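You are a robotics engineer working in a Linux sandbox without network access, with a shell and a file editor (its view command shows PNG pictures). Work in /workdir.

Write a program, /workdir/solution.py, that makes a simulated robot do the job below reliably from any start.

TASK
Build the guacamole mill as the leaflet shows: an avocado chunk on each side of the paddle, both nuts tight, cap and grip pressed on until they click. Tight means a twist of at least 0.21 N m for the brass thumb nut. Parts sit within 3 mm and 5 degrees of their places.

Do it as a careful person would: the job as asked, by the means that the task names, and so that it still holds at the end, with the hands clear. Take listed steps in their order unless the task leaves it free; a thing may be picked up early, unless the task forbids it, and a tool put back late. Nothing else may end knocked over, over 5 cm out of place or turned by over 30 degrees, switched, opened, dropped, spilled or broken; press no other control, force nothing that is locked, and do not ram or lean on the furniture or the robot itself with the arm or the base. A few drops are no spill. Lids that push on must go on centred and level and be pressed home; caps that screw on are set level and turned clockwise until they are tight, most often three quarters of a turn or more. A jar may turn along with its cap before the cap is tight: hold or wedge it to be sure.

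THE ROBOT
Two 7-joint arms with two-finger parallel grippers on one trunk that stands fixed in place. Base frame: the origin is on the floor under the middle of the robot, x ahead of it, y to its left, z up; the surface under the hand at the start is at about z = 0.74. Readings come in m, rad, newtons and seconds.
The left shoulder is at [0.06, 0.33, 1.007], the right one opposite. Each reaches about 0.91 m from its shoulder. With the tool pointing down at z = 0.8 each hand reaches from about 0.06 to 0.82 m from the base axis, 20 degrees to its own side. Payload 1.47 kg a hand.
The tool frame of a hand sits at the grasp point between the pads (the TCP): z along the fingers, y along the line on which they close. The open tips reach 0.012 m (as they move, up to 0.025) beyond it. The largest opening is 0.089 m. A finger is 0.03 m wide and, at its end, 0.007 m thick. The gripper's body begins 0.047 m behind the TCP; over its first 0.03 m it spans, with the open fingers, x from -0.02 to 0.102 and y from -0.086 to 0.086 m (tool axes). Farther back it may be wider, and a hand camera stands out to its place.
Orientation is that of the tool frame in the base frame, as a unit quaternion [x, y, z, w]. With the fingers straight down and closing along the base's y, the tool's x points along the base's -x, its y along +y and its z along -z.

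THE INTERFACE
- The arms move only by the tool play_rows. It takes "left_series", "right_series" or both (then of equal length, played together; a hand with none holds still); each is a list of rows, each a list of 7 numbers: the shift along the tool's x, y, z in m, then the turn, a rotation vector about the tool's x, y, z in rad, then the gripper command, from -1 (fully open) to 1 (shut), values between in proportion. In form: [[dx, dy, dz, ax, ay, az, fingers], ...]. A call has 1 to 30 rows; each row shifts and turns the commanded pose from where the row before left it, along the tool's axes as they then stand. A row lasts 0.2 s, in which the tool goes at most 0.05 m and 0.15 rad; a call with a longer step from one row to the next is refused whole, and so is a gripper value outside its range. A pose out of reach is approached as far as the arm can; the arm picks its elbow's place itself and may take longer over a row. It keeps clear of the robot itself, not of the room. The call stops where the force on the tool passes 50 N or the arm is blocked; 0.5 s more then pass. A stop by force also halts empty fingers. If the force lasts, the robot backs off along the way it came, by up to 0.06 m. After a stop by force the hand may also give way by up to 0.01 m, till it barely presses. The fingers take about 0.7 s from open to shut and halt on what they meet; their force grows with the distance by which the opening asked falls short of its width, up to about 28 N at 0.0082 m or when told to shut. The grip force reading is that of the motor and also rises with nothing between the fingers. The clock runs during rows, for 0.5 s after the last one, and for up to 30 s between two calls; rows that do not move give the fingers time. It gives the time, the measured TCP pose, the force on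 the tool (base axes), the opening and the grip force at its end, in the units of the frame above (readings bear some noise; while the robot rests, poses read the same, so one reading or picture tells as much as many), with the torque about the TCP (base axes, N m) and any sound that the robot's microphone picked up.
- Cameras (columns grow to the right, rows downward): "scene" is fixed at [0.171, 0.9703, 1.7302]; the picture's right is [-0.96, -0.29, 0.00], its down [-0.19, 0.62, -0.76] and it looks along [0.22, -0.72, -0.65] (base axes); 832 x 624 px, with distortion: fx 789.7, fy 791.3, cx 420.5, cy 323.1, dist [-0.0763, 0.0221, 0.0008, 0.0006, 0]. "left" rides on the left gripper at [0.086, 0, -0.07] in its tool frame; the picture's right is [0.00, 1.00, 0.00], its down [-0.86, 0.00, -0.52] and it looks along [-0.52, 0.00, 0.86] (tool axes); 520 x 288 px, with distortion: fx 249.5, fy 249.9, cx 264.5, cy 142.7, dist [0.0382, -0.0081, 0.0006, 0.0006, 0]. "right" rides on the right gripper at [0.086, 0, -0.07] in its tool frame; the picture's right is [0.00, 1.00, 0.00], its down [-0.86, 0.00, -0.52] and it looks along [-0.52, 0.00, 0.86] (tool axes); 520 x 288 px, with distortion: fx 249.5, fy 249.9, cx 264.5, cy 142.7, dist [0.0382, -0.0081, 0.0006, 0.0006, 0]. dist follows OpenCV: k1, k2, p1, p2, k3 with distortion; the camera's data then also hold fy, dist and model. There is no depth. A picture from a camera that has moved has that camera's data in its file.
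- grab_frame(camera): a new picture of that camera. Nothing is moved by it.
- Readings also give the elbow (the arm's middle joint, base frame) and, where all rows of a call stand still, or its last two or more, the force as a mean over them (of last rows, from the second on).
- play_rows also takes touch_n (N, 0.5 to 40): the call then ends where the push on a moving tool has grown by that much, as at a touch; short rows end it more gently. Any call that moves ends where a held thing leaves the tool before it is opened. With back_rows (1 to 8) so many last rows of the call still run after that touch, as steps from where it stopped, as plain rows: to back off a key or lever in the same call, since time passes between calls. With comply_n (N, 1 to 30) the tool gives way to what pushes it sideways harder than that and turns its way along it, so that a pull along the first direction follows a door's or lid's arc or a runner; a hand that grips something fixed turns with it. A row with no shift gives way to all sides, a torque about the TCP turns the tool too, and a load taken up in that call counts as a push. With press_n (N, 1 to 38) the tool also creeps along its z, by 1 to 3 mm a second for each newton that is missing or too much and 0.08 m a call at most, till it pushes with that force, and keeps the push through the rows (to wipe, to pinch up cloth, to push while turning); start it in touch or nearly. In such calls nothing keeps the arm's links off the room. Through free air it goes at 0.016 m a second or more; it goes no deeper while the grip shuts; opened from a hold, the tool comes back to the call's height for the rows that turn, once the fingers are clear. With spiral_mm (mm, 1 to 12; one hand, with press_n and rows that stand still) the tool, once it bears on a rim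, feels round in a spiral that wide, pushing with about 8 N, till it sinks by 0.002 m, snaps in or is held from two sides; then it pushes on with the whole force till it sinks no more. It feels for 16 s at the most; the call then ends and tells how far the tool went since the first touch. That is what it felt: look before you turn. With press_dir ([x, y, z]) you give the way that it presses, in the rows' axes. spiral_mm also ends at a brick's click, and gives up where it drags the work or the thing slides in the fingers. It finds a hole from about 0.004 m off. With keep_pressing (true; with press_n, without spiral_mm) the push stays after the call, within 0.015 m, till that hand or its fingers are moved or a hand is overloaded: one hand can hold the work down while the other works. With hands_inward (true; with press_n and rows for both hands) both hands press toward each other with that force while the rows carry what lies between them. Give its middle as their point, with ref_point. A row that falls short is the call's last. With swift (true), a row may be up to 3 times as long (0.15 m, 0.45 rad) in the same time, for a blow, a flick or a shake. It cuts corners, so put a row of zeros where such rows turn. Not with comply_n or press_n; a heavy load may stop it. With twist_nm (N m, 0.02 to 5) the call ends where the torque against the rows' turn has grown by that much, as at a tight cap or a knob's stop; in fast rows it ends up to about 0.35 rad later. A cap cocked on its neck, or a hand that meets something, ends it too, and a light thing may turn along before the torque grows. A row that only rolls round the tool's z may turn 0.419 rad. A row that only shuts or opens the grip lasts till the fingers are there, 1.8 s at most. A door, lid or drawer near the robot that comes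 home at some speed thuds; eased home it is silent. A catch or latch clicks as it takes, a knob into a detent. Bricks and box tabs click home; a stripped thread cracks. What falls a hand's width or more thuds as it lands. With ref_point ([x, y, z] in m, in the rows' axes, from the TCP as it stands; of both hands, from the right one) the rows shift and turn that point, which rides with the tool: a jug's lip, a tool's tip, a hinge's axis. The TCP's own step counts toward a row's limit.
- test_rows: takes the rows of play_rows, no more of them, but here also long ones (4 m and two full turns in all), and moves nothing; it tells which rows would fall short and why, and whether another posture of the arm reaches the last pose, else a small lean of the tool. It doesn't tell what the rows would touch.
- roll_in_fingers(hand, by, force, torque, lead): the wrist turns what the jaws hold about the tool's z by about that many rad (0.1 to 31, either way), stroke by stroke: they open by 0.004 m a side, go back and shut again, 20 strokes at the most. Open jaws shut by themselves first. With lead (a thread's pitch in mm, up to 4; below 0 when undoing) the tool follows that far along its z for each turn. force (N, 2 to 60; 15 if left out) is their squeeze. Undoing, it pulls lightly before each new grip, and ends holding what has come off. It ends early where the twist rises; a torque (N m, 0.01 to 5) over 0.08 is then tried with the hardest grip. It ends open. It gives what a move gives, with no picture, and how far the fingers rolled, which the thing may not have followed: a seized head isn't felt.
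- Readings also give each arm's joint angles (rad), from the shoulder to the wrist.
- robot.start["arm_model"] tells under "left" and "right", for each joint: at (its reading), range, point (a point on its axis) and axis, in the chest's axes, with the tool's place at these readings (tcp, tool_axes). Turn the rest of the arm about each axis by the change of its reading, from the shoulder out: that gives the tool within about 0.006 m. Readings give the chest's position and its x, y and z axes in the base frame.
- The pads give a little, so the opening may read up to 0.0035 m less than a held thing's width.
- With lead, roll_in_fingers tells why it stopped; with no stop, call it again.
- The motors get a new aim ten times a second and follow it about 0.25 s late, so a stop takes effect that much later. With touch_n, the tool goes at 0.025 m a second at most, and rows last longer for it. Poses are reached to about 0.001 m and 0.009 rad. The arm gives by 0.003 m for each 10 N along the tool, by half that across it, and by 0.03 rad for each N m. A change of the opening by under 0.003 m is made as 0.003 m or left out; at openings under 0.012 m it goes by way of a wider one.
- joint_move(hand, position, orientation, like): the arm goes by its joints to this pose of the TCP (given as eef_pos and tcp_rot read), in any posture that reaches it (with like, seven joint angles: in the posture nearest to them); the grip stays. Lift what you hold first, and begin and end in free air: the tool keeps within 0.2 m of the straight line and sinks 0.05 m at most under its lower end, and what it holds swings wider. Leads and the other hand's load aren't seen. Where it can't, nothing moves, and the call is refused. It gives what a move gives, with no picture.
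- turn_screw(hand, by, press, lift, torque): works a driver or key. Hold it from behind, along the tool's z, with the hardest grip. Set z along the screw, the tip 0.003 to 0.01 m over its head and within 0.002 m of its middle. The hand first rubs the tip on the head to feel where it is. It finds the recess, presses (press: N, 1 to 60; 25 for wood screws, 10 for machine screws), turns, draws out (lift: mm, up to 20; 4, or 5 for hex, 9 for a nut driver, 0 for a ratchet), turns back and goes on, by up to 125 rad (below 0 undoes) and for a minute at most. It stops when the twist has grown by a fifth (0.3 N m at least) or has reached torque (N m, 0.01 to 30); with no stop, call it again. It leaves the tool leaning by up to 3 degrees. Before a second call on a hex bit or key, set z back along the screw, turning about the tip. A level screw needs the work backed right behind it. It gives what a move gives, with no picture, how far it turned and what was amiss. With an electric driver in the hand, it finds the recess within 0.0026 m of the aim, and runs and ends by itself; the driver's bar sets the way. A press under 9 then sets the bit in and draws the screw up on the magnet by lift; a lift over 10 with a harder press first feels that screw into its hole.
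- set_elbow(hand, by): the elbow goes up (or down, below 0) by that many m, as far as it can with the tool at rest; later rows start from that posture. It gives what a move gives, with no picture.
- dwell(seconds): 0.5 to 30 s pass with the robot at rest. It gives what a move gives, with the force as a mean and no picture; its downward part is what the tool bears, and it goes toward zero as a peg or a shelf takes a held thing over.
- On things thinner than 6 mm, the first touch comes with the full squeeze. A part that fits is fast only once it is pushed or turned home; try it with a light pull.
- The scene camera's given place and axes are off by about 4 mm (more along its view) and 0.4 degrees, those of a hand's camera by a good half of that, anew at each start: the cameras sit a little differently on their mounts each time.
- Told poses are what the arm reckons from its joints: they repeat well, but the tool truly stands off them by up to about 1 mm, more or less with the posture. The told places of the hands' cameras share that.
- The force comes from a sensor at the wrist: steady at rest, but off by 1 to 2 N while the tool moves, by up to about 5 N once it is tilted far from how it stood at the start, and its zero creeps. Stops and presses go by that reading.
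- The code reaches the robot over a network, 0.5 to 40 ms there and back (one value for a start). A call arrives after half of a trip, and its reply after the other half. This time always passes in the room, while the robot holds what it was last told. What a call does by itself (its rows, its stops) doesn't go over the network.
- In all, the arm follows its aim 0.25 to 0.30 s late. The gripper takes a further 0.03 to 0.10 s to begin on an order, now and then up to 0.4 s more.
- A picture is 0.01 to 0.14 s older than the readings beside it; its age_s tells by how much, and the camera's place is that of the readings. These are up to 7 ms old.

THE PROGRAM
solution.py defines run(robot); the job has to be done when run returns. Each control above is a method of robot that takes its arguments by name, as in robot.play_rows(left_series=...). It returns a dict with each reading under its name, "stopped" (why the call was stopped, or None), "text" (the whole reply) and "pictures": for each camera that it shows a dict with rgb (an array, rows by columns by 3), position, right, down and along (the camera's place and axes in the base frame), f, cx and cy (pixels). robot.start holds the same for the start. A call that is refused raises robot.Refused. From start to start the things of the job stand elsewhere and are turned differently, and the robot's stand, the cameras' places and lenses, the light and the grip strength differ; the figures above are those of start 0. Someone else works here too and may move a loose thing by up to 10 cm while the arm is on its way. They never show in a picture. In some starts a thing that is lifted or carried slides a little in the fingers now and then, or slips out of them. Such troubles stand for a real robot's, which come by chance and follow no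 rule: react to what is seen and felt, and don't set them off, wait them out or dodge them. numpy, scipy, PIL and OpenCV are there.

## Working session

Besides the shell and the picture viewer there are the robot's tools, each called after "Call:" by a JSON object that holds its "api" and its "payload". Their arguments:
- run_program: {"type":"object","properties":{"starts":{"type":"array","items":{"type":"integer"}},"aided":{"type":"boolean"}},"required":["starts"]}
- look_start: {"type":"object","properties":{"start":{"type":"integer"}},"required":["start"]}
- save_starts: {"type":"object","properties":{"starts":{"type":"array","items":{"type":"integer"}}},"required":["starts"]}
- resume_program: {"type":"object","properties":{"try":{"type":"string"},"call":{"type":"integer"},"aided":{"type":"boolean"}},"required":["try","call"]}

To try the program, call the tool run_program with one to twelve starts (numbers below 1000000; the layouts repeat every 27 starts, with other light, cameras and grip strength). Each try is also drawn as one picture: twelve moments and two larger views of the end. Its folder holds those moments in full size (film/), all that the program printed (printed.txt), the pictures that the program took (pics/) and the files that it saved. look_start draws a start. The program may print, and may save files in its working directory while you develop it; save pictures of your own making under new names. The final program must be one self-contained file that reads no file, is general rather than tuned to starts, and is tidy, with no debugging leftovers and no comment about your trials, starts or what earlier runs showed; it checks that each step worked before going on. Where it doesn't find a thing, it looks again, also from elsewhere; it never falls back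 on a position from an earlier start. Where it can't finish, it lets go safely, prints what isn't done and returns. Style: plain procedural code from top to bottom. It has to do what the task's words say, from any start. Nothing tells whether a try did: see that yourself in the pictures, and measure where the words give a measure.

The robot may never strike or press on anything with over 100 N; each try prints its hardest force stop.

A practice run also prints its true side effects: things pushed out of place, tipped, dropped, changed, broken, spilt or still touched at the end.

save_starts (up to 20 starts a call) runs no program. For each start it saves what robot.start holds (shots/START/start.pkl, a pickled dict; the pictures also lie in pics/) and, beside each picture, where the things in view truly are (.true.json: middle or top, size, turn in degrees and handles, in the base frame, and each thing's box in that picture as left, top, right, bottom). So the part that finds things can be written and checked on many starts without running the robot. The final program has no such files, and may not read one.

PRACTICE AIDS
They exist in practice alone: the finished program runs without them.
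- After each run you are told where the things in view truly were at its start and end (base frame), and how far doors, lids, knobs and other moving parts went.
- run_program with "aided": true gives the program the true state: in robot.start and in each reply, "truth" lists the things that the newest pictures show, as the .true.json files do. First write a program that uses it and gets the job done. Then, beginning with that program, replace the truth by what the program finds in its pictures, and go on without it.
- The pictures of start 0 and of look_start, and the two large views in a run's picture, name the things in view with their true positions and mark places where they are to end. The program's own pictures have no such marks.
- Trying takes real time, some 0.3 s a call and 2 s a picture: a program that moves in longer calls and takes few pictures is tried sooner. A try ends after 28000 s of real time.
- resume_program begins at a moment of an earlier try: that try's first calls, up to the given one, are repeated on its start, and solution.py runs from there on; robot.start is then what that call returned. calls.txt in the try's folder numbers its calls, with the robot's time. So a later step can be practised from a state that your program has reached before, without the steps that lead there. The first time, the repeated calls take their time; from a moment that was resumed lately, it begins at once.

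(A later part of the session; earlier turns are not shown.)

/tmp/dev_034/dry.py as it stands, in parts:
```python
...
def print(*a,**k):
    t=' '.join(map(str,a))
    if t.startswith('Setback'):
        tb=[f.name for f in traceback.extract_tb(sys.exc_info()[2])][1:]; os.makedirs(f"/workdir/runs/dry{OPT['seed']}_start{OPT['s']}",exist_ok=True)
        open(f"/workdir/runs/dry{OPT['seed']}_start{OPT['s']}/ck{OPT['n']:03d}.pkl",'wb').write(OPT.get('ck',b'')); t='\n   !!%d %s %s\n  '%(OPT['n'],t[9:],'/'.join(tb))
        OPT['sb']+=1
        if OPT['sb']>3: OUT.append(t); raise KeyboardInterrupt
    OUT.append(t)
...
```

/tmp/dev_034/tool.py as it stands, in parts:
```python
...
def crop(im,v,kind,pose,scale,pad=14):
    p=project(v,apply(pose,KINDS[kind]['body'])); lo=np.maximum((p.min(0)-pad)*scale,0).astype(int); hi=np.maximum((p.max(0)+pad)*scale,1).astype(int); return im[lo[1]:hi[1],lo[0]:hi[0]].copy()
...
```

Call:
{"api": "run_program", "payload": {"starts": [405,406,407,408,409,410,411,412,413,414,415,416]}}

```text
start 405: the program ran to its end; ended at 1808 s after 850 calls; force stops 0; side effects: none; picture: runs/034_start405/film.png
truly, at the start (base frame, m): mill base middle [0.613, -0.152, 0.852], turned -90.0 degrees; little blue bowl middle [0.638, -0.372, 0.78], turned -90.0 degrees; long spacer middle [0.766, -0.459, 0.749], turned -95.0 degrees; short spacer middle [0.767, -0.59, 0.749], turned 89.0 degrees; long spacer middle [0.401, -0.397, 0.789], turned -180.0 degrees; short spacer middle [0.634, -0.502, 0.782], turned 100.0 degrees; hopper deck middle [0.632, 0.138, 0.767], turned -90.0 degrees; steel hopper middle [0.444, 0.269, 0.785], turned -15.0 degrees; sieve disc middle [0.41, 0.043, 0.761], turned 150.0 degrees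; mashing paddle middle [0.529, -0.497, 0.816], turned -90.0 degrees; peeled avocado chunk middle [0.52, -0.352, 0.766], turned -90.0 degrees; peeled avocado chunk middle [0.45, -0.352, 0.766], turned -90.0 degrees; bearing bridge middle [0.493, -0.152, 0.768], turned -90.0 degrees; black crank middle [0.427, -0.083, 0.777], turned -90.0 degrees; brass thumb nut middle [0.637, -0.591, 0.752], turned -41.0 degrees; brass thumb nut middle [0.471, -0.555, 0.759], turned 18.0 degrees
truly, at the end (base frame, m): mill base middle [0.613, -0.151, 0.852], turned -89.0 degrees; little blue bowl middle [0.612, -0.15, 0.802], turned 18.0 degrees; long spacer middle [0.612, -0.059, 0.811], turned 68.0 degrees; short spacer middle [0.614, -0.244, 0.891], turned -6.0 degrees; short spacer middle [0.612, -0.059, 0.891], turned -175.0 degrees; hopper deck middle [0.613, -0.152, 0.855], turned -89.0 degrees; steel hopper middle [0.614, -0.151, 0.876], turned -71.0 degrees; sieve disc middle [0.615, -0.151, 0.856], turned 127.0 degrees; mashing paddle middle [0.614, -0.152, 0.914], turned -88.0 degrees; peeled avocado chunk middle [0.643, -0.15, 0.864], turned -87.0 degrees; peeled avocado chunk middle [0.588, -0.154, 0.864], turned 93.0 degrees; bearing bridge middle [0.613, -0.152, 0.928], turned 91.0 degrees; black crank middle [0.615, -0.185, 0.97], turned -87.0 degrees; brass thumb nut middle [0.614, -0.243, 0.942], turned -78.0 degrees; brass thumb nut middle [0.612, -0.059, 0.942], turned 164.0 degrees; brass shaft cap middle [0.614, -0.154, 0.977], turned -24.0 degrees
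Setback: the fingers did not close on the bridge as they should.
Setback: there is no way to move the bridge aside.
Setback: the right hand was stopped in row 4 (right hand): the held thing left the tool; the commanded pose is now the measured one.
The mill is built.

start 406: the program ran to its end; ended at 1631 s after 775 calls; force stops 0; side effects: none; picture: runs/034_start406/film.png
truly, at the start (base frame, m): mill base middle [0.564, -0.042, 0.852], turned -91.0 degrees; little blue bowl middle [0.586, -0.262, 0.78], turned -91.0 degrees; long spacer middle [0.652, -0.375, 0.789], turned 166.0 degrees; short spacer middle [0.38, -0.291, 0.782], turned -165.0 degrees; long spacer middle [0.439, -0.461, 0.789], turned -133.0 degrees; short spacer middle [0.481, -0.309, 0.782], turned -48.0 degrees; hopper deck middle [0.587, 0.248, 0.767], turned -91.0 degrees; steel hopper middle [0.418, 0.31, 0.785], turned -91.0 degrees; sieve disc middle [0.416, 0.165, 0.761], turned -91.0 degrees; mashing paddle middle [0.474, -0.386, 0.816], turned -91.0 degrees; peeled avocado chunk middle [0.468, -0.241, 0.766], turned -91.0 degrees; peeled avocado chunk middle [0.398, -0.24, 0.766], turned -91.0 degrees; bearing bridge middle [0.444, -0.04, 0.768], turned -91.0 degrees; black crank middle [0.38, 0.029, 0.777], turned -91.0 degrees; brass thumb nut middle [0.326, -0.333, 0.752], turned 25.0 degrees; brass thumb nut middle [0.558, -0.404, 0.759], turned -177.0 degrees
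truly, at the end (base frame, m): mill base middle [0.563, -0.042, 0.852], turned -91.0 degrees; little blue bowl middle [0.565, -0.043, 0.802], turned -34.0 degrees; short spacer middle [0.565, 0.05, 0.891], turned -124.0 degrees; long spacer middle [0.564, 0.05, 0.811], turned -53.0 degrees; short spacer middle [0.562, -0.134, 0.891], turned -40.0 degrees; hopper deck middle [0.564, -0.042, 0.855], turned 89.0 degrees; steel hopper middle [0.564, -0.042, 0.876], turned -106.0 degrees; sieve disc middle [0.564, -0.042, 0.856], turned -92.0 degrees; mashing paddle middle [0.563, -0.043, 0.914], turned -91.0 degrees; peeled avocado chunk middle [0.536, -0.041, 0.864], turned 90.0 degrees; peeled avocado chunk middle [0.591, -0.042, 0.864], turned -91.0 degrees; bearing bridge middle [0.564, -0.043, 0.928], turned -91.0 degrees; black crank middle [0.563, -0.076, 0.97], turned -90.0 degrees; brass thumb nut middle [0.561, -0.134, 0.942], turned 94.0 degrees; brass thumb nut middle [0.565, 0.05, 0.942], turned -44.0 degrees; brass shaft cap middle [0.563, -0.044, 0.977], turned 114.0 degrees
Setback: the bridge is no longer where it was.
Setback: the bridge is no longer where it was.
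The mill is built.

start 407: the program ran to its end; ended at 1732 s after 793 calls; force stops 0; side effects: none; picture: runs/034_start407/film.png
truly, at the start (base frame, m): mill base middle [0.515, 0.0, 0.852], turned -90.0 degrees; little blue bowl middle [0.54, -0.22, 0.78], turned -90.0 degrees; long spacer middle [0.642, -0.238, 0.777], turned -129.0 degrees; short spacer middle [0.584, -0.476, 0.749], turned 0.0 degrees; long spacer middle [0.671, -0.418, 0.749], turned -86.0 degrees; short spacer middle [0.306, -0.198, 0.782], turned -137.0 degrees; hopper deck middle [0.535, 0.29, 0.767], turned -90.0 degrees; steel hopper middle [0.365, 0.35, 0.785], turned -90.0 degrees; sieve disc middle [0.365, 0.205, 0.761], turned -90.0 degrees; mashing paddle middle [0.43, -0.345, 0.816], turned -90.0 degrees; peeled avocado chunk middle [0.421, -0.2, 0.766], turned -90.0 degrees; peeled avocado chunk middle [0.351, -0.2, 0.766], turned -90.0 degrees; bearing bridge middle [0.395, 0.0, 0.768], turned -90.0 degrees; black crank middle [0.33, 0.069, 0.777], turned -90.0 degrees; brass thumb nut middle [0.567, -0.349, 0.759], turned -42.0 degrees; brass thumb nut middle [0.381, -0.396, 0.759], turned -23.0 degrees
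truly, at the end (base frame, m): mill base middle [0.515, 0.001, 0.852], turned -90.0 degrees; little blue bowl middle [0.515, 0.003, 0.802], turned -46.0 degrees; short spacer middle [0.515, 0.093, 0.891], turned -158.0 degrees; short spacer middle [0.514, -0.091, 0.891], turned -164.0 degrees; hopper deck middle [0.515, 0.001, 0.855], turned -90.0 degrees; steel hopper middle [0.516, 0.001, 0.876], turned -103.0 degrees; sieve disc middle [0.516, 0.002, 0.856], turned -97.0 degrees; mashing paddle middle [0.515, 0.0, 0.914], turned -91.0 degrees; peeled avocado chunk middle [0.544, 0.001, 0.864], turned -91.0 degrees; peeled avocado chunk middle [0.488, 0.002, 0.864], turned 91.0 degrees; bearing bridge middle [0.515, 0.0, 0.928], turned -91.0 degrees; black crank middle [0.514, -0.033, 0.97], turned -91.0 degrees; brass thumb nut middle [0.514, -0.091, 0.942], turned 84.0 degrees; brass thumb nut middle [0.515, 0.093, 0.942], turned 106.0 degrees; brass shaft cap middle [0.514, -0.002, 0.977], turned -148.0 degrees; green crank grip middle [0.514, -0.065, 0.982], turned -60.0 degrees
Setback: the bowl is no longer where it was.
Setback: the left hand was stopped in row 6 (left hand): the force on the tool changed by as much as was asked; the commanded pose now lies on the row's line, as far along as the tool got.
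The mill is built.

start 408: the program ran to its end; ended at 1464 s after 688 calls; force stops 0; side effects: none; picture: runs/034_start408/film.png
truly, at the start (base frame, m): mill base middle [0.565, -0.05, 0.852], turned -90.0 degrees; little blue bowl middle [0.699, -0.348, 0.774], turned -82.0 degrees; long spacer middle [0.681, -0.235, 0.777], turned 132.0 degrees; short spacer middle [0.466, -0.468, 0.782], turned -174.0 degrees; long spacer middle [0.397, -0.519, 0.749], turned -1.0 degrees; short spacer middle [0.609, -0.528, 0.749], turned -176.0 degrees; hopper deck middle [0.585, 0.24, 0.767], turned -90.0 degrees; steel hopper middle [0.426, 0.369, 0.785], turned -5.0 degrees; sieve disc middle [0.373, 0.156, 0.761], turned 152.0 degrees; mashing paddle middle [0.48, -0.395, 0.816], turned -90.0 degrees; peeled avocado chunk middle [0.472, -0.25, 0.766], turned -90.0 degrees; peeled avocado chunk middle [0.402, -0.25, 0.766], turned -90.0 degrees; bearing bridge middle [0.445, -0.05, 0.768], turned -90.0 degrees; black crank middle [0.38, 0.019, 0.777], turned -90.0 degrees; brass thumb nut middle [0.343, -0.45, 0.759], turned 127.0 degrees; brass thumb nut middle [0.382, -0.333, 0.759], turned -168.0 degrees
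truly, at the end (base frame, m): mill base middle [0.565, -0.05, 0.852], turned -90.0 degrees; little blue bowl middle [0.564, -0.048, 0.802], turned -18.0 degrees; short spacer middle [0.565, 0.042, 0.891], turned -120.0 degrees; long spacer middle [0.564, 0.042, 0.811], turned 171.0 degrees; short spacer middle [0.566, -0.142, 0.891], turned -82.0 degrees; hopper deck middle [0.566, -0.051, 0.855], turned -90.0 degrees; steel hopper middle [0.566, -0.052, 0.876], turned -36.0 degrees; sieve disc middle [0.567, -0.051, 0.856], turned 150.0 degrees; mashing paddle middle [0.566, -0.051, 0.914], turned -89.0 degrees; peeled avocado chunk middle [0.593, -0.05, 0.864], turned -87.0 degrees; peeled avocado chunk middle [0.539, -0.05, 0.864], turned 91.0 degrees; bearing bridge middle [0.566, -0.05, 0.928], turned -90.0 degrees; black crank middle [0.567, -0.082, 0.971], turned -88.0 degrees; brass thumb nut middle [0.564, 0.042, 0.942], turned -104.0 degrees; brass thumb nut middle [0.566, -0.142, 0.942], turned -102.0 degrees; brass shaft cap middle [0.566, -0.051, 0.977], turned -28.0 degrees
The mill is built.

start 409: the program ran to its end; ended at 1859 s after 860 calls; force stops 0; side effects: none; picture: runs/034_start409/film.png
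truly, at the start (base frame, m): mill base middle [0.465, 0.0, 0.852], turned -90.0 degrees; little blue bowl middle [0.499, -0.225, 0.78], turned 171.0 degrees; long spacer middle [0.608, -0.086, 0.755], turned 77.0 degrees; short spacer middle [0.562, -0.345, 0.782], turned -66.0 degrees; long spacer middle [0.315, -0.42, 0.789], turned 37.0 degrees; short spacer middle [0.517, -0.473, 0.749], turned -177.0 degrees; hopper deck middle [0.485, 0.29, 0.767], turned -90.0 degrees; steel hopper middle [0.282, 0.384, 0.785], turned 52.0 degrees; sieve disc middle [0.282, 0.202, 0.761], turned -104.0 degrees; mashing paddle middle [0.38, -0.345, 0.816], turned -90.0 degrees; peeled avocado chunk middle [0.372, -0.2, 0.766], turned -90.0 degrees; peeled avocado chunk middle [0.302, -0.2, 0.766], turned -90.0 degrees; bearing bridge middle [0.345, 0.0, 0.768], turned -90.0 degrees; black crank middle [0.28, 0.069, 0.777], turned -90.0 degrees; brass thumb nut middle [0.253, -0.279, 0.759], turned -150.0 degrees; brass thumb nut middle [0.444, -0.405, 0.759], turned -118.0 degrees
truly, at the end (base frame, m): mill base middle [0.464, 0.001, 0.852], turned -90.0 degrees; little blue bowl middle [0.463, 0.002, 0.802], turned -157.0 degrees; long spacer middle [0.465, 0.093, 0.811], turned -26.0 degrees; short spacer middle [0.465, 0.093, 0.891], turned -23.0 degrees; hopper deck middle [0.465, 0.002, 0.855], turned -90.0 degrees; steel hopper middle [0.466, 0.002, 0.876], turned -9.0 degrees; sieve disc middle [0.466, 0.003, 0.856], turned -119.0 degrees; mashing paddle middle [0.466, 0.001, 0.914], turned -90.0 degrees; peeled avocado chunk middle [0.438, 0.002, 0.864], turned 90.0 degrees; peeled avocado chunk middle [0.493, 0.003, 0.864], turned -90.0 degrees; bearing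 bridge middle [0.465, 0.001, 0.928], turned -90.0 degrees; black crank middle [0.466, -0.032, 0.97], turned -88.0 degrees; brass thumb nut middle [0.464, -0.091, 0.942], turned -90.0 degrees; brass thumb nut middle [0.465, 0.093, 0.942], turned 36.0 degrees; brass shaft cap middle [0.465, -0.001, 0.977], turned 122.0 degrees; green crank grip middle [0.467, -0.064, 0.981], turned 80.0 degrees
Setback: the short spacer does not find its way in.
The mill is built.

start 410: the program ran to its end; ended at 1915 s after 831 calls; force stops 0; side effects: none; picture: runs/034_start410/film.png
truly, at the start (base frame, m): mill base middle [0.465, -0.05, 0.852], turned -90.0 degrees; little blue bowl middle [0.49, -0.27, 0.78], turned -90.0 degrees; long spacer middle [0.58, -0.362, 0.777], turned -94.0 degrees; short spacer middle [0.415, -0.47, 0.782], turned -26.0 degrees; long spacer middle [0.338, -0.321, 0.789], turned 77.0 degrees; short spacer middle [0.247, -0.24, 0.782], turned -133.0 degrees; hopper deck middle [0.485, 0.24, 0.767], turned -90.0 degrees; steel hopper middle [0.284, 0.344, 0.785], turned 158.0 degrees; sieve disc middle [0.315, 0.155, 0.761], turned -90.0 degrees; mashing paddle middle [0.38, -0.395, 0.816], turned -90.0 degrees; peeled avocado chunk middle [0.372, -0.25, 0.766], turned -90.0 degrees; peeled avocado chunk middle [0.302, -0.25, 0.766], turned -90.0 degrees; bearing bridge middle [0.345, -0.05, 0.768], turned -90.0 degrees; black crank middle [0.28, 0.019, 0.777], turned -90.0 degrees; brass thumb nut middle [0.426, -0.406, 0.759], turned -110.0 degrees; brass thumb nut middle [0.269, -0.491, 0.75], turned -100.0 degrees
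truly, at the end (base frame, m): mill base middle [0.463, -0.05, 0.852], turned -90.0 degrees; little blue bowl middle [0.461, -0.05, 0.802], turned 9.0 degrees; short spacer middle [0.463, -0.142, 0.891], turned 52.0 degrees; hopper deck middle [0.463, -0.051, 0.855], turned -90.0 degrees; steel hopper middle [0.462, -0.05, 0.876], turned 113.0 degrees; sieve disc middle [0.462, -0.049, 0.856], turned -113.0 degrees; peeled avocado chunk middle [0.493, -0.05, 0.864], turned -91.0 degrees; peeled avocado chunk middle [0.434, -0.049, 0.864], turned 90.0 degrees; bearing bridge middle [0.462, -0.051, 0.928], turned -90.0 degrees; black crank middle [0.462, -0.085, 0.97], turned -90.0 degrees; brass thumb nut middle [0.464, 0.042, 0.942], turned -47.0 degrees; brass thumb nut middle [0.463, -0.142, 0.942], turned 4.0 degrees; brass shaft cap middle [0.461, -0.054, 0.977], turned 175.0 degrees; green crank grip middle [0.462, -0.117, 0.981], turned -52.0 degrees; red tape gun middle [0.474, 0.619, 0.769], turned 10.0 degrees
Setback: the bridge has slipped.
Setback: the right hand was stopped in row 6 (right hand): the held thing left the tool; the commanded pose is now the measured one.
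The chunk stays a little off its place.
Setback: the right hand was stopped in row 12 (right hand): the force on the tool changed by as much as was asked; the commanded pose now lies on the row's line, as far along as the tool got.
The mill is built.

start 411: the program ran to its end; ended at 2513 s after 1237 calls; force stops 0; side effects: none; picture: runs/034_start411/film.png
truly, at the start (base frame, m): mill base middle [0.459, -0.153, 0.852], turned -91.0 degrees; little blue bowl middle [0.481, -0.373, 0.78], turned -91.0 degrees; long spacer middle [0.578, -0.222, 0.777], turned -138.0 degrees; short spacer middle [0.38, -0.57, 0.782], turned 115.0 degrees; long spacer middle [0.511, -0.498, 0.789], turned 63.0 degrees; short spacer middle [0.323, -0.511, 0.782], turned -170.0 degrees; hopper deck middle [0.482, 0.137, 0.767], turned -91.0 degrees; steel hopper middle [0.305, 0.263, 0.785], turned 130.0 degrees; sieve disc middle [0.256, 0.058, 0.761], turned 97.0 degrees; mashing paddle middle [0.37, -0.497, 0.816], turned -91.0 degrees; peeled avocado chunk middle [0.363, -0.352, 0.766], turned -91.0 degrees; peeled avocado chunk middle [0.293, -0.351, 0.766], turned -91.0 degrees; bearing bridge middle [0.339, -0.151, 0.768], turned -91.0 degrees; black crank middle [0.275, -0.082, 0.777], turned -91.0 degrees; brass thumb nut middle [0.325, -0.44, 0.759], turned -111.0 degrees; brass thumb nut middle [0.444, -0.582, 0.759], turned -123.0 degrees
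truly, at the end (base frame, m): mill base middle [0.461, -0.15, 0.852], turned -90.0 degrees; little blue bowl middle [0.463, -0.15, 0.802], turned 20.0 degrees; short spacer middle [0.38, -0.57, 0.782], turned 115.0 degrees; long spacer middle [0.461, -0.059, 0.811], turned 134.0 degrees; short spacer middle [0.323, -0.511, 0.782], turned -170.0 degrees; hopper deck middle [0.461, -0.15, 0.862], turned -90.0 degrees; steel hopper middle [0.464, -0.148, 0.882], turned 121.0 degrees; sieve disc middle [0.463, -0.148, 0.863], turned 112.0 degrees; mashing paddle middle [0.47, -0.143, 0.92], turned -90.0 degrees; peeled avocado chunk middle [0.438, -0.15, 0.873], turned 91.0 degrees; peeled avocado chunk middle [0.288, -0.331, 0.766], turned -83.0 degrees; bearing bridge middle [0.634, -0.514, 0.747], turned 90.0 degrees; brass thumb nut middle [0.325, -0.44, 0.759], turned -111.0 degrees; brass thumb nut middle [0.444, -0.582, 0.759], turned -123.0 degrees; brass shaft cap middle [0.684, -0.425, 0.749], turned 35.0 degrees; green crank grip middle [0.3, 0.06, 0.769], turned 75.0 degrees
Setback: no long spacer is to be seen.
Setback: no long spacer is to be seen.
Setback: the mill is not to be seen where it was.
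Setback: the mill is not to be seen where it was.
Setback: the mill is not to be seen where it was.
Setback: the mill is not to be seen where it was.
Setback: the mill is not to be seen where it was.
Setback: the fingers did not close on the sieve as they should.
Setback: the right hand was stopped in row 14 (right hand): the held thing left the tool; the commanded pose is now the measured one.
Setback: the right hand was stopped in row 14 (right hand): the held thing left the tool; the commanded pose is now the measured one.
Setback: the right hand was stopped in row 14 (right hand): the force on the tool changed by as much as was asked; the commanded pose now lies on the row's line, as far along as the tool got.
Setback: the right hand was stopped in row 14 (right hand): the held thing left the tool; the commanded pose is now the measured one.
Setback: the right hand was stopped in row 15 (right hand): the force on the tool changed by as much as was asked; the commanded pose now lies on the row's line, as far along as the tool got.
Setback: the right hand was stopped in row 21 (right hand): the held thing left the tool; the commanded pose is now the measured one.
Setback: the right hand was stopped in row 15 (right hand): the force on the tool changed by as much as was asked; the commanded pose now lies on the row's line, as far along as the tool got.
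Setback: the right hand was stopped in row 14 (right hand): the force on the tool changed by as much as was asked; the commanded pose now lies on the row's line, as far along as the tool got.
Setback: the right hand was stopped in row 15 (right hand): the force on the tool changed by as much as was asked; the commanded pose now lies on the row's line, as far along as the tool got.
Setback: the right hand was stopped in row 20 (right hand): the held thing left the tool; the commanded pose is now the measured one.
Not done: chunk, short spacer, bridge, nut, crank, grip, cap.

start 412: the program ran to its end; ended at 1729 s after 825 calls; force stops 0; side effects: none; picture: runs/034_start412/film.png
truly, at the start (base frame, m): mill base middle [0.615, -0.05, 0.852], turned -90.0 degrees; little blue bowl middle [0.64, -0.27, 0.78], turned -90.0 degrees; long spacer middle [0.749, -0.305, 0.777], turned -47.0 degrees; short spacer middle [0.423, -0.432, 0.782], turned -33.0 degrees; long spacer middle [0.7, -0.46, 0.789], turned -161.0 degrees; short spacer middle [0.636, -0.459, 0.782], turned 44.0 degrees; hopper deck middle [0.635, 0.24, 0.767], turned -90.0 degrees; steel hopper middle [0.431, 0.337, 0.785], turned -98.0 degrees; sieve disc middle [0.423, 0.155, 0.761], turned -77.0 degrees; mashing paddle middle [0.53, -0.395, 0.816], turned -90.0 degrees; peeled avocado chunk middle [0.522, -0.25, 0.766], turned -90.0 degrees; peeled avocado chunk middle [0.452, -0.25, 0.766], turned -90.0 degrees; bearing bridge middle [0.495, -0.05, 0.768], turned -90.0 degrees; black crank middle [0.43, 0.019, 0.777], turned -90.0 degrees; brass thumb nut middle [0.449, -0.339, 0.759], turned -19.0 degrees; brass thumb nut middle [0.38, -0.329, 0.749], turned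 80.0 degrees
truly, at the end (base frame, m): mill base middle [0.615, -0.05, 0.852], turned -89.0 degrees; little blue bowl middle [0.614, -0.05, 0.802], turned 11.0 degrees; long spacer middle [0.613, 0.042, 0.811], turned 9.0 degrees; short spacer middle [0.616, -0.142, 0.891], turned 13.0 degrees; short spacer middle [0.614, 0.042, 0.891], turned 93.0 degrees; hopper deck middle [0.614, -0.051, 0.855], turned -89.0 degrees; steel hopper middle [0.614, -0.052, 0.876], turned -142.0 degrees; sieve disc middle [0.614, -0.052, 0.856], turned -63.0 degrees; mashing paddle middle [0.614, -0.052, 0.914], turned -90.0 degrees; peeled avocado chunk middle [0.586, -0.053, 0.864], turned 91.0 degrees; peeled avocado chunk middle [0.641, -0.053, 0.864], turned -89.0 degrees; bearing bridge middle [0.614, -0.051, 0.928], turned -89.0 degrees; black crank middle [0.615, -0.083, 0.971], turned -90.0 degrees; brass thumb nut middle [0.614, 0.042, 0.942], turned 71.0 degrees; brass thumb nut middle [0.616, -0.142, 0.942], turned 138.0 degrees; brass shaft cap middle [0.614, -0.052, 0.977], turned 60.0 degrees
Setback: the right hand was stopped in row 4 (right hand): the held thing left the tool; the commanded pose is now the measured one.
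Setback: the fingers did not close on the nut as they should.
Setback: the right hand was stopped in row 1 (right hand): the held thing left the tool; the commanded pose is now the measured one.
The mill is built.

start 413: the program ran to its end; ended at 1622 s after 765 calls; force stops 0; side effects: none; picture: runs/034_start413/film.png
truly, at the start (base frame, m): mill base middle [0.565, -0.05, 0.852], turned -90.0 degrees; little blue bowl middle [0.59, -0.27, 0.78], turned -90.0 degrees; long spacer middle [0.584, -0.363, 0.789], turned -129.0 degrees; short spacer middle [0.536, -0.409, 0.782], turned 162.0 degrees; long spacer middle [0.33, -0.343, 0.777], turned 141.0 degrees; short spacer middle [0.702, -0.462, 0.749], turned 93.0 degrees; hopper deck middle [0.585, 0.24, 0.767], turned -90.0 degrees; steel hopper middle [0.388, 0.319, 0.785], turned 71.0 degrees; sieve disc middle [0.415, 0.155, 0.761], turned -90.0 degrees; mashing paddle middle [0.48, -0.395, 0.816], turned -90.0 degrees; peeled avocado chunk middle [0.472, -0.25, 0.766], turned -90.0 degrees; peeled avocado chunk middle [0.402, -0.25, 0.766], turned -90.0 degrees; bearing bridge middle [0.445, -0.05, 0.768], turned -90.0 degrees; black crank middle [0.38, 0.019, 0.777], turned -90.0 degrees; brass thumb nut middle [0.406, -0.411, 0.759], turned 172.0 degrees; brass thumb nut middle [0.353, -0.469, 0.759], turned 115.0 degrees
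truly, at the end (base frame, m): mill base middle [0.565, -0.05, 0.852], turned -89.0 degrees; little blue bowl middle [0.566, -0.049, 0.802], turned -44.0 degrees; long spacer middle [0.564, 0.042, 0.811], turned -178.0 degrees; short spacer middle [0.566, -0.142, 0.891], turned -179.0 degrees; short spacer middle [0.564, 0.043, 0.891], turned 156.0 degrees; hopper deck middle [0.565, -0.049, 0.855], turned -89.0 degrees; steel hopper middle [0.565, -0.049, 0.876], turned 66.0 degrees; sieve disc middle [0.565, -0.049, 0.856], turned -89.0 degrees; mashing paddle middle [0.565, -0.05, 0.914], turned -89.0 degrees; peeled avocado chunk middle [0.594, -0.049, 0.864], turned -89.0 degrees; peeled avocado chunk middle [0.538, -0.05, 0.864], turned 91.0 degrees; bearing bridge middle [0.565, -0.049, 0.928], turned -89.0 degrees; black crank middle [0.565, -0.082, 0.97], turned -89.0 degrees; brass thumb nut middle [0.565, -0.142, 0.942], turned -114.0 degrees; brass thumb nut middle [0.564, 0.042, 0.942], turned -157.0 degrees; brass shaft cap middle [0.565, -0.05, 0.977], turned -60.0 degrees
Setback: the bowl is no longer where it was.
The mill is built.

start 414: the program ran to its end; ended at 1966 s after 871 calls; force stops 0; side effects: none; picture: runs/034_start414/film.png
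truly, at the start (base frame, m): mill base middle [0.563, -0.063, 0.852], turned -90.0 degrees; little blue bowl middle [0.589, -0.283, 0.78], turned -90.0 degrees; long spacer middle [0.694, -0.34, 0.777], turned 161.0 degrees; short spacer middle [0.454, -0.489, 0.782], turned 40.0 degrees; long spacer middle [0.655, -0.434, 0.789], turned 71.0 degrees; short spacer middle [0.543, -0.377, 0.782], turned 153.0 degrees; hopper deck middle [0.582, 0.227, 0.767], turned -90.0 degrees; steel hopper middle [0.381, 0.355, 0.785], turned 147.0 degrees; sieve disc middle [0.391, 0.146, 0.761], turned 12.0 degrees; mashing paddle middle [0.48, -0.409, 0.816], turned -90.0 degrees; peeled avocado chunk middle [0.471, -0.264, 0.766], turned -90.0 degrees; peeled avocado chunk middle [0.401, -0.264, 0.766], turned -90.0 degrees; bearing bridge middle [0.443, -0.064, 0.768], turned -90.0 degrees; black crank middle [0.378, 0.005, 0.777], turned -90.0 degrees; brass thumb nut middle [0.343, -0.455, 0.759], turned -94.0 degrees; brass thumb nut middle [0.356, -0.334, 0.759], turned 148.0 degrees
truly, at the end (base frame, m): mill base middle [0.559, -0.065, 0.852], turned -90.0 degrees; long spacer middle [0.559, 0.027, 0.811], turned 92.0 degrees; short spacer middle [0.559, 0.028, 0.891], turned -155.0 degrees; hopper deck middle [0.559, -0.066, 0.855], turned -90.0 degrees; steel hopper middle [0.559, -0.067, 0.876], turned 132.0 degrees; bearing bridge middle [0.559, -0.066, 0.928], turned 90.0 degrees; black crank middle [0.558, -0.098, 0.971], turned -90.0 degrees; brass thumb nut middle [0.559, 0.027, 0.942], turned 36.0 degrees; brass shaft cap middle [0.558, -0.067, 0.977], turned -57.0 degrees
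Setback: the paddle does not sit in the fingers as it should.
Setback: the nut is not between the fingers.
Setback: the grip does not click.
The mill is built.

start 415: the program ran to its end; ended at 1823 s after 845 calls; force stops 0; side effects: none; picture: runs/034_start415/film.png
truly, at the start (base frame, m): mill base middle [0.613, -0.101, 0.852], turned -89.0 degrees; little blue bowl middle [0.66, -0.303, 0.78], turned 13.0 degrees; long spacer middle [0.72, -0.416, 0.789], turned 176.0 degrees; short spacer middle [0.522, -0.356, 0.782], turned -6.0 degrees; long spacer middle [0.601, -0.463, 0.789], turned 8.0 degrees; short spacer middle [0.41, -0.387, 0.782], turned 1.0 degrees; hopper deck middle [0.627, 0.19, 0.767], turned -89.0 degrees; steel hopper middle [0.452, 0.267, 0.785], turned 177.0 degrees; sieve disc middle [0.459, 0.101, 0.761], turned -89.0 degrees; mashing paddle middle [0.535, -0.447, 0.816], turned -89.0 degrees; peeled avocado chunk middle [0.524, -0.303, 0.766], turned -89.0 degrees; peeled avocado chunk middle [0.454, -0.304, 0.766], turned -89.0 degrees; bearing bridge middle [0.493, -0.103, 0.768], turned -89.0 degrees; black crank middle [0.427, -0.036, 0.777], turned -89.0 degrees; brass thumb nut middle [0.43, -0.498, 0.759], turned 14.0 degrees; brass thumb nut middle [0.481, -0.44, 0.759], turned 54.0 degrees
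truly, at the end (base frame, m): mill base middle [0.613, -0.101, 0.852], turned -88.0 degrees; little blue bowl middle [0.613, -0.1, 0.802], turned 120.0 degrees; short spacer middle [0.615, -0.193, 0.891], turned 0.0 degrees; hopper deck middle [0.613, -0.1, 0.855], turned -88.0 degrees; steel hopper middle [0.613, -0.1, 0.876], turned 133.0 degrees; mashing paddle middle [0.614, -0.101, 0.914], turned -87.0 degrees; peeled avocado chunk middle [0.586, -0.101, 0.864], turned 92.0 degrees; peeled avocado chunk middle [0.64, -0.098, 0.864], turned -88.0 degrees; bearing bridge middle [0.613, -0.1, 0.928], turned -89.0 degrees; brass thumb nut middle [0.616, -0.193, 0.942], turned 132.0 degrees; green crank grip middle [0.617, -0.165, 0.982], turned -73.0 degrees
Setback: the fingers met something on their way to the deck.
Setback: the fingers met something on their way to the deck.
Setback: there is no room to set the chunk down as it is held.
The mill is built.

start 416: the program ran to its end; ended at 1674 s after 778 calls; force stops 0; side effects: none; picture: runs/034_start416/film.png
truly, at the start (base frame, m): mill base middle [0.508, -0.06, 0.852], turned -90.0 degrees; little blue bowl middle [0.532, -0.28, 0.78], turned -90.0 degrees; long spacer middle [0.562, -0.39, 0.789], turned -90.0 degrees; short spacer middle [0.369, -0.316, 0.782], turned 116.0 degrees; long spacer middle [0.285, -0.364, 0.789], turned 60.0 degrees; short spacer middle [0.591, -0.489, 0.782], turned -24.0 degrees; hopper deck middle [0.528, 0.23, 0.767], turned -90.0 degrees; steel hopper middle [0.317, 0.379, 0.781], turned 97.0 degrees; sieve disc middle [0.342, 0.172, 0.761], turned -77.0 degrees; mashing paddle middle [0.422, -0.405, 0.816], turned -90.0 degrees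; peeled avocado chunk middle [0.414, -0.26, 0.766], turned -90.0 degrees; peeled avocado chunk middle [0.344, -0.259, 0.766], turned -90.0 degrees; bearing bridge middle [0.388, -0.059, 0.768], turned -90.0 degrees; black crank middle [0.323, 0.01, 0.777], turned -90.0 degrees; brass thumb nut middle [0.475, -0.487, 0.759], turned 145.0 degrees; brass thumb nut middle [0.619, -0.41, 0.754], turned 65.0 degrees
truly, at the end (base frame, m): mill base middle [0.508, -0.06, 0.852], turned -90.0 degrees; little blue bowl middle [0.51, -0.06, 0.802], turned -12.0 degrees; long spacer middle [0.508, 0.032, 0.811], turned -85.0 degrees; short spacer middle [0.507, 0.032, 0.891], turned 140.0 degrees; hopper deck middle [0.508, -0.061, 0.855], turned -90.0 degrees; steel hopper middle [0.507, -0.062, 0.876], turned 38.0 degrees; sieve disc middle [0.508, -0.062, 0.856], turned -91.0 degrees; mashing paddle middle [0.508, -0.061, 0.914], turned -90.0 degrees; peeled avocado chunk middle [0.535, -0.06, 0.864], turned -87.0 degrees; peeled avocado chunk middle [0.48, -0.061, 0.864], turned 90.0 degrees; bearing bridge middle [0.507, -0.06, 0.928], turned -90.0 degrees; black crank middle [0.507, -0.092, 0.971], turned -90.0 degrees; brass thumb nut middle [0.507, 0.032, 0.942], turned -165.0 degrees; brass thumb nut middle [0.508, -0.152, 0.942], turned 14.0 degrees; brass shaft cap middle [0.508, -0.061, 0.977], turned 81.0 degrees; green crank grip middle [0.508, -0.124, 0.984], turned 91.0 degrees
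Setback: the left hand was short of its goal.
Setback: the left hand was short of its goal.
Setback: the left hand was short of its goal.
Setback: the left hand was short of its goal.
Setback: the left hand was short of its goal.
The mill is built.
```

```bash
cd /workdir; ls runs/034_start411 runs/034_start411/film; ls runs/034_start411/pics | head -20; ls runs/034_start411/pics | wc -l; cat runs/034_start411/pics/$(ls runs/034_start411/pics | grep json | sed -n 8p)
```

```text
runs/034_start411:
calls.txt
film
film.png
pics
printed.txt
solution.py

runs/034_start411/film:
00_0s.png
01_64s.png
02_117s.png
03_238s.png
04_375s.png
05_587s.png
06_814s.png
07_1005s.png
08_1240s.png
09_1696s.png
10_2086s.png
11_2513s.png
000_left.json
000_left.png
000_right.json
000_right.png
000_scene.json
000_scene.png
005_right.json
005_right.png
007_right.json
007_right.png
009_right.json
009_right.png
015_right.json
015_right.png
017_right.json
017_right.png
021_left.json
021_left.png
026_left.json
026_left.png
492
{"position": [0.4839, -0.5116, 1.1414], "right": [-1.0, -0.0006, 0.0019], "down": [-0.0006, 1.0, 0.0015], "along": [-0.0019, 0.0015, -1.0], "f": 249.5, "cx": 264.5, "cy": 142.7, "fy": 249.9, "dist": [0.0382, -0.0081, 0.0006, 0.0006, 0], "model": "radial", "age_s": 0.02}
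```

View /workdir/runs/034_start411/film.png

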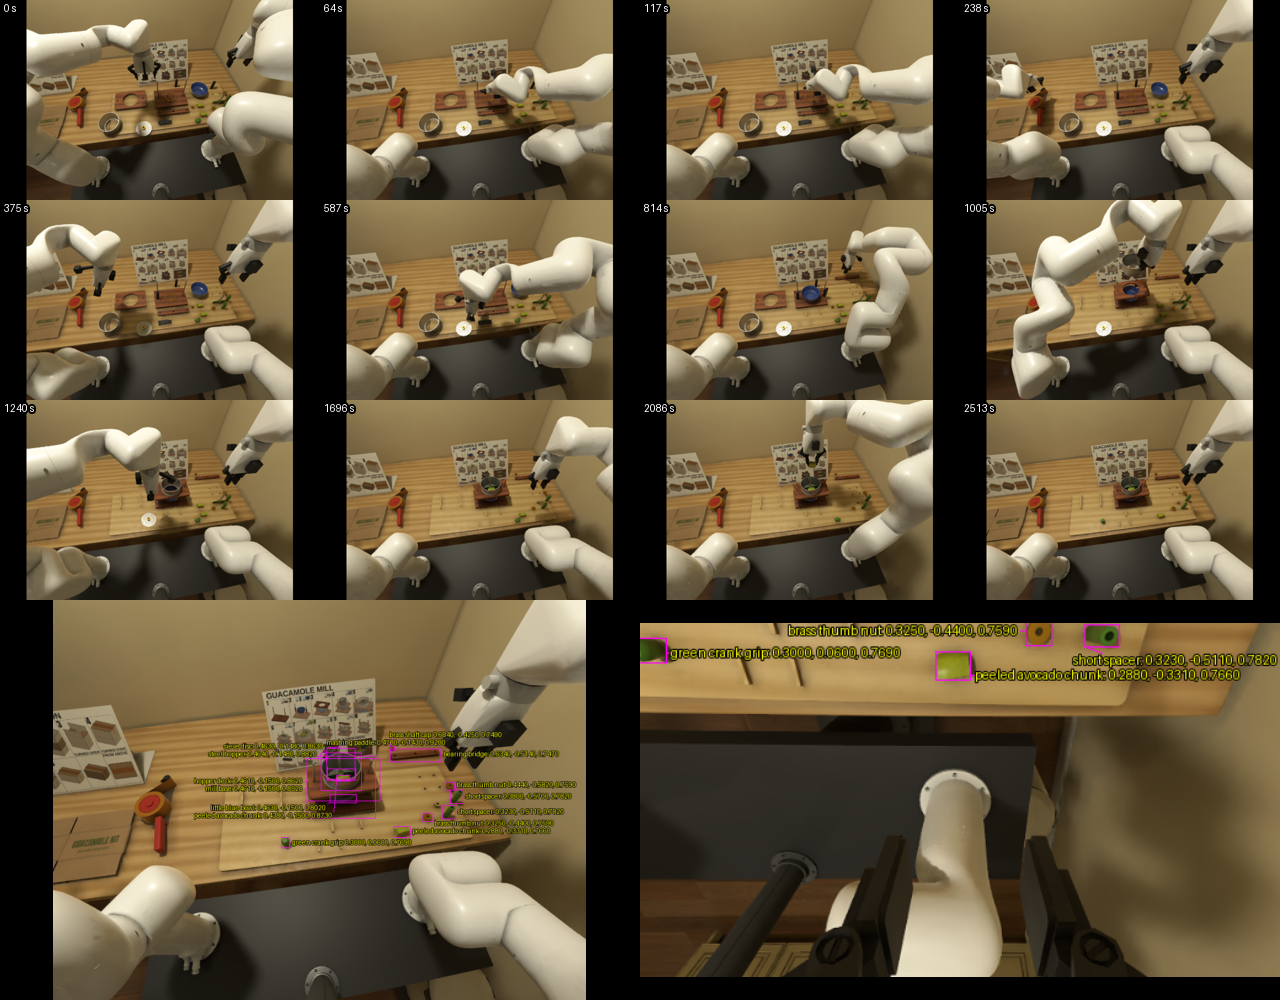

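```bash
cd /workdir; python3 - <<'E'
from PIL import Image
d='runs/034_start411/film/'
fs=['00_0s.png','03_238s.png','05_587s.png','06_814s.png','07_1005s.png','11_2513s.png']
im=Image.open(d+fs[0]); print(im.size)
W,H=im.size
out=Image.new('RGB',(1500,900))
for i,f in enumerate(fs):
    im=Image.open(d+f).crop((int(W*.42),int(H*.3),int(W*.82),int(H*.78))).resize((500,450),Image.LANCZOS)
    out.paste(im,(500*(i%3),450*(i//3)))
out.save('m.png')
E
awk '$2<830' runs/034_start411/calls.txt | grep grab | awk '{printf "%s@%d ", $1,$2}'
```

```text
(640, 400)
4@9 6@12 8@14 12@20 14@22 17@28 21@35 25@50 30@64 35@72 40@78 46@90 61@118 66@131 71@143 76@152 78@154 82@162 84@163 87@170 89@176 94@189 99@202 103@209 105@211 109@219 111@221 114@228 116@233 119@239 123@243 126@250 128@252 130@257 132@259 135@266 139@272 143@281 148@292 151@299 153@302 157@309 159@311 162@318 164@324 169@338 174@350 178@357 180@359 184@367 186@368 189@375 191@380 194@386 198@390 201@397 203@400 205@405 207@407 210@414 214@421 218@428 223@439 226@445 228@448 232@455 234@458 237@465 239@470 244@484 249@497 253@505 255@507 259@515 261@516 264@523 266@528 269@534 273@538 276@545 278@548 280@553 282@554 285@561 289@568 293@576 297@586 302@605 308@619 313@625 319@638 343@684 347@693 353@708 358@714 365@730 378@755 382@766 388@784 393@790 399@801 409@827 
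```

View /workdir/m.png

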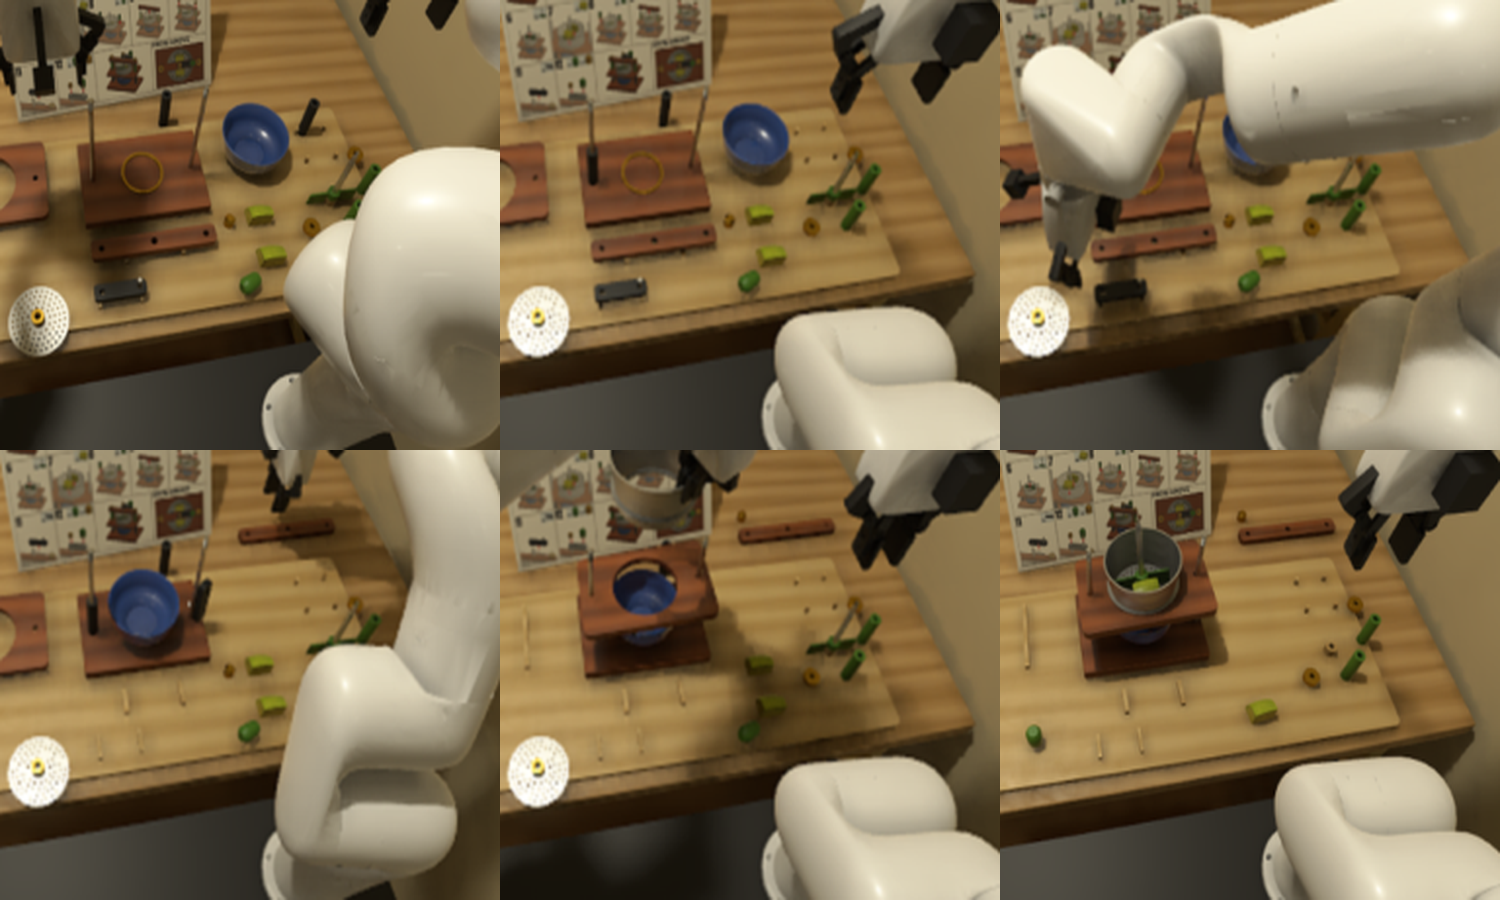

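```bash
cd /workdir; cat dev/tool.py | head -60; cat dev/z.py | head -40; cat /tmp/c1.py | head -30
```

```text
import sys,pickle,glob,json,os
for f in sorted(glob.glob('/workdir/dev/[1-7][0-9]_*.py')): exec(compile(open(f).read(),f,'exec'))
np.set_printoptions(precision=4,suppress=True,linewidth=170)
log=peek=lambda *a: None
STATE['wood']={}
def start_mount(s,h):
    st=pickle.load(open(f'/workdir/shots/{s}/start.pkl','rb'))
    return calibrate([make_view(h,st['pictures'][h],0.089,CAMERA_MOUNT)])
def oldview(run,name,s,h,w=0.089):
    return make_view(pickle.load(open(f'/workdir/runs/{run}/{name}.pkl','rb')),w,start_mount(s,h))
def rectify(v,o,a,b,ra,rb,res,grid=0.005):
    A,B=np.meshgrid(np.arange(ra[0],ra[1],res),np.arange(rb[1],rb[0],-res))
    uv=project(v,np.array(o)+A[...,None]*np.array(a)+B[...,None]*np.array(b)).astype(np.float32)
    im=cv2.remap(v['image'],uv[...,0],uv[...,1],cv2.INTER_CUBIC)
    im=(255*(im.clip(0,255)/255)**0.8).astype(np.uint8)[:,:,::-1].copy(); ov=im.copy()
    for k in range(-60,61):
        col=(0,0,255) if k==0 else (255,0,0) if k%2==0 else (255,255,0)
        c=int(round((k*grid-ra[0])/res)); cv2.line(ov,(c,0),(c,im.shape[0]),col,1)
        c=int(round((rb[1]-k*grid)/res)); cv2.line(ov,(0,c),(im.shape[1],c),col,1)
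    return cv2.addWeighted(im,0.65,ov,0.35,0)
def side(v,o,ra,rb,res,grid=0.005):
    d=unit((np.array(o)-v['eye'][:3,3])*[1,1,0]); return rectify(v,o,np.cross(d,Z),Z,ra,rb,res,grid)
def tile(ims,out='/workdir/m.png',W=1900):
    rows=[[]];x=0
    for i in ims:
        if x+i.shape[1]>W and rows[-1]: rows.append([]);x=0
        rows[-1].append(i);x+=i.shape[1]+4
    H=sum(max(i.shape[0] for i in r)+4 for r in rows);Wd=max(sum(i.shape[1]+4 for i in r) for r in rows);O=np.zeros((H,Wd,3),np.uint8);y=0
    for r in rows:
        x=0
        for i in r: O[y:y+i.shape[0],x:x+i.shape[1]]=i;x+=i.shape[1]+4
        y+=max(i.shape[0] for i in r)+4
    cv2.imwrite(out,O)
class Fake:
    class Refused(Exception): pass
    def __init__(s,n): s.start=pickle.load(open(f'/workdir/shots/{n}/start.pkl','rb'))
def load(path):
    d=pickle.load(open(path,'rb')); v=make_view(d['hand'],d['pic'],d['width'] if d['width'] is not None else 0.089,d['mount']); v['rec']=d; v['name']=path; v['hand']=d['hand']; return v
def views(run): return [load(f) for f in sorted(glob.glob(f'/workdir/runs/{run}/v*.pkl'))]
def show(v,scale=1,text=None):
    im=cv2.resize((255*(v['image'].clip(0,255)/255)**0.8).astype(np.uint8)[:,:,::-1],None,fx=scale,fy=scale,interpolation=cv2.INTER_CUBIC).copy()
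    cv2.putText(im,text or (os.path.basename(v['name'])[:4]+' '+str(v['rec']['tag'])),(3,14),0,0.5,(0,255,255),1); return im
def tri(*pairs):
    A=np.zeros((3,3));B=np.zeros(3)
    for v,px in pairs:
        d=unit(rays(v,px));M=np.eye(3)-np.outer(d,d);A+=M;B+=M@v['eye'][:3,3]
    return np.linalg.solve(A,B)
NAMES={'mill base':'base','little blue bowl':'bowl','hopper deck':'deck','steel hopper':'hopper','sieve disc':'sieve','mashing paddle':'paddle','peeled avocado chunk':'chunk','bearing bridge':'bridge','black crank':'crank','brass thumb nut':'nut','brass shaft cap':'cap','green crank grip':'grip','long spacer':'long spacer','short spacer':'short spacer','mill leaflet':'leaflet'}
def true_pose(t):
    k=NAMES[t['name']]; b=KINDS[k]['body']; c=(b.min(0)+b.max(0))/2
    R=turn(Z*np.radians(t['yaw']+90))
    return k,frame(np.array(t['centre'])-R@c,R)
def draw(im,v,kind,pose,scale,col=(0,255,0)):
    for c,sp,px,n in contours(v,kind,pose):
        for p in px: cv2.circle(im,tuple(np.round(((p+.5)*scale-.5)*16).astype(int).tolist()),10,col,-1,cv2.LINE_AA,4)
def crop(im,v,kind,pose,scale,pad=14):
    p=project(v,apply(pose,KINDS[kind]['body'])); lo=np.maximum((p.min(0)-pad)*scale,0).astype(int); hi=np.maximum((p.max(0)+pad)*scale,1).astype(int); return im[lo[1]:hi[1],lo[0]:hi[0]].copy()
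def surveys():
    out={}
    for s in (0,1,2,5,7,11,12,14):
exec(open('/workdir/dev/tool.py').read())
import re
def looks(run,a,b):
    return [int(m[1]) for m in re.finditer(r'#(\d+) look',open(f'runs/{run}/log.txt').read()) if a<=int(m[1])<=b]
def zoom(run,n,kind,scale=3,pad=30,model=True):
    v=at(run,n); im=show(v,scale); H=STATE['held']
    P=[(v['tool']@H['pose'] if H and p is H['part'] else p['pose']) for p in STATE['parts'] if p['kind']==kind]
    if model:
        for p in P: draw(im,v,kind,p,scale)
    c=crop(im,v,kind,P[0],scale,pad); cv2.putText(c,str(n),(3,14),0,0.5,(0,255,255),1); return c
exec(open('/workdir/dev/z.py').read())
def ck(run,n):
    d=pickle.load(open(f'/workdir/runs/{run}/ck{n:03d}.pkl','rb'))
    get_ready(Fake(int(run.split('start')[1])%27)); STATE['robot'].start.update(d.pop('start')); STATE.update(d)
    for p in STATE['parts']: print('%-13s'%p['kind'],p['placed'],middle_of(p),'lean %.0f hd %.0f'%(lean_of(p['pose']),np.degrees(heading_of(p['pose']))),round(p['score'],2))
```

Call:
{"api": "save_starts", "payload": {"starts": [411,414,416,415,410]}}

```text
shots/411: start.pkl, pics/000_scene.true.json, pics/000_right.true.json, pics/000_left.true.json
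shots/414: start.pkl, pics/000_scene.true.json, pics/000_right.true.json, pics/000_left.true.json
shots/416: start.pkl, pics/000_scene.true.json, pics/000_right.true.json, pics/000_left.true.json
shots/415: start.pkl, pics/000_scene.true.json, pics/000_right.true.json, pics/000_left.true.json
shots/410: start.pkl, pics/000_scene.true.json, pics/000_right.true.json, pics/000_left.true.json
```

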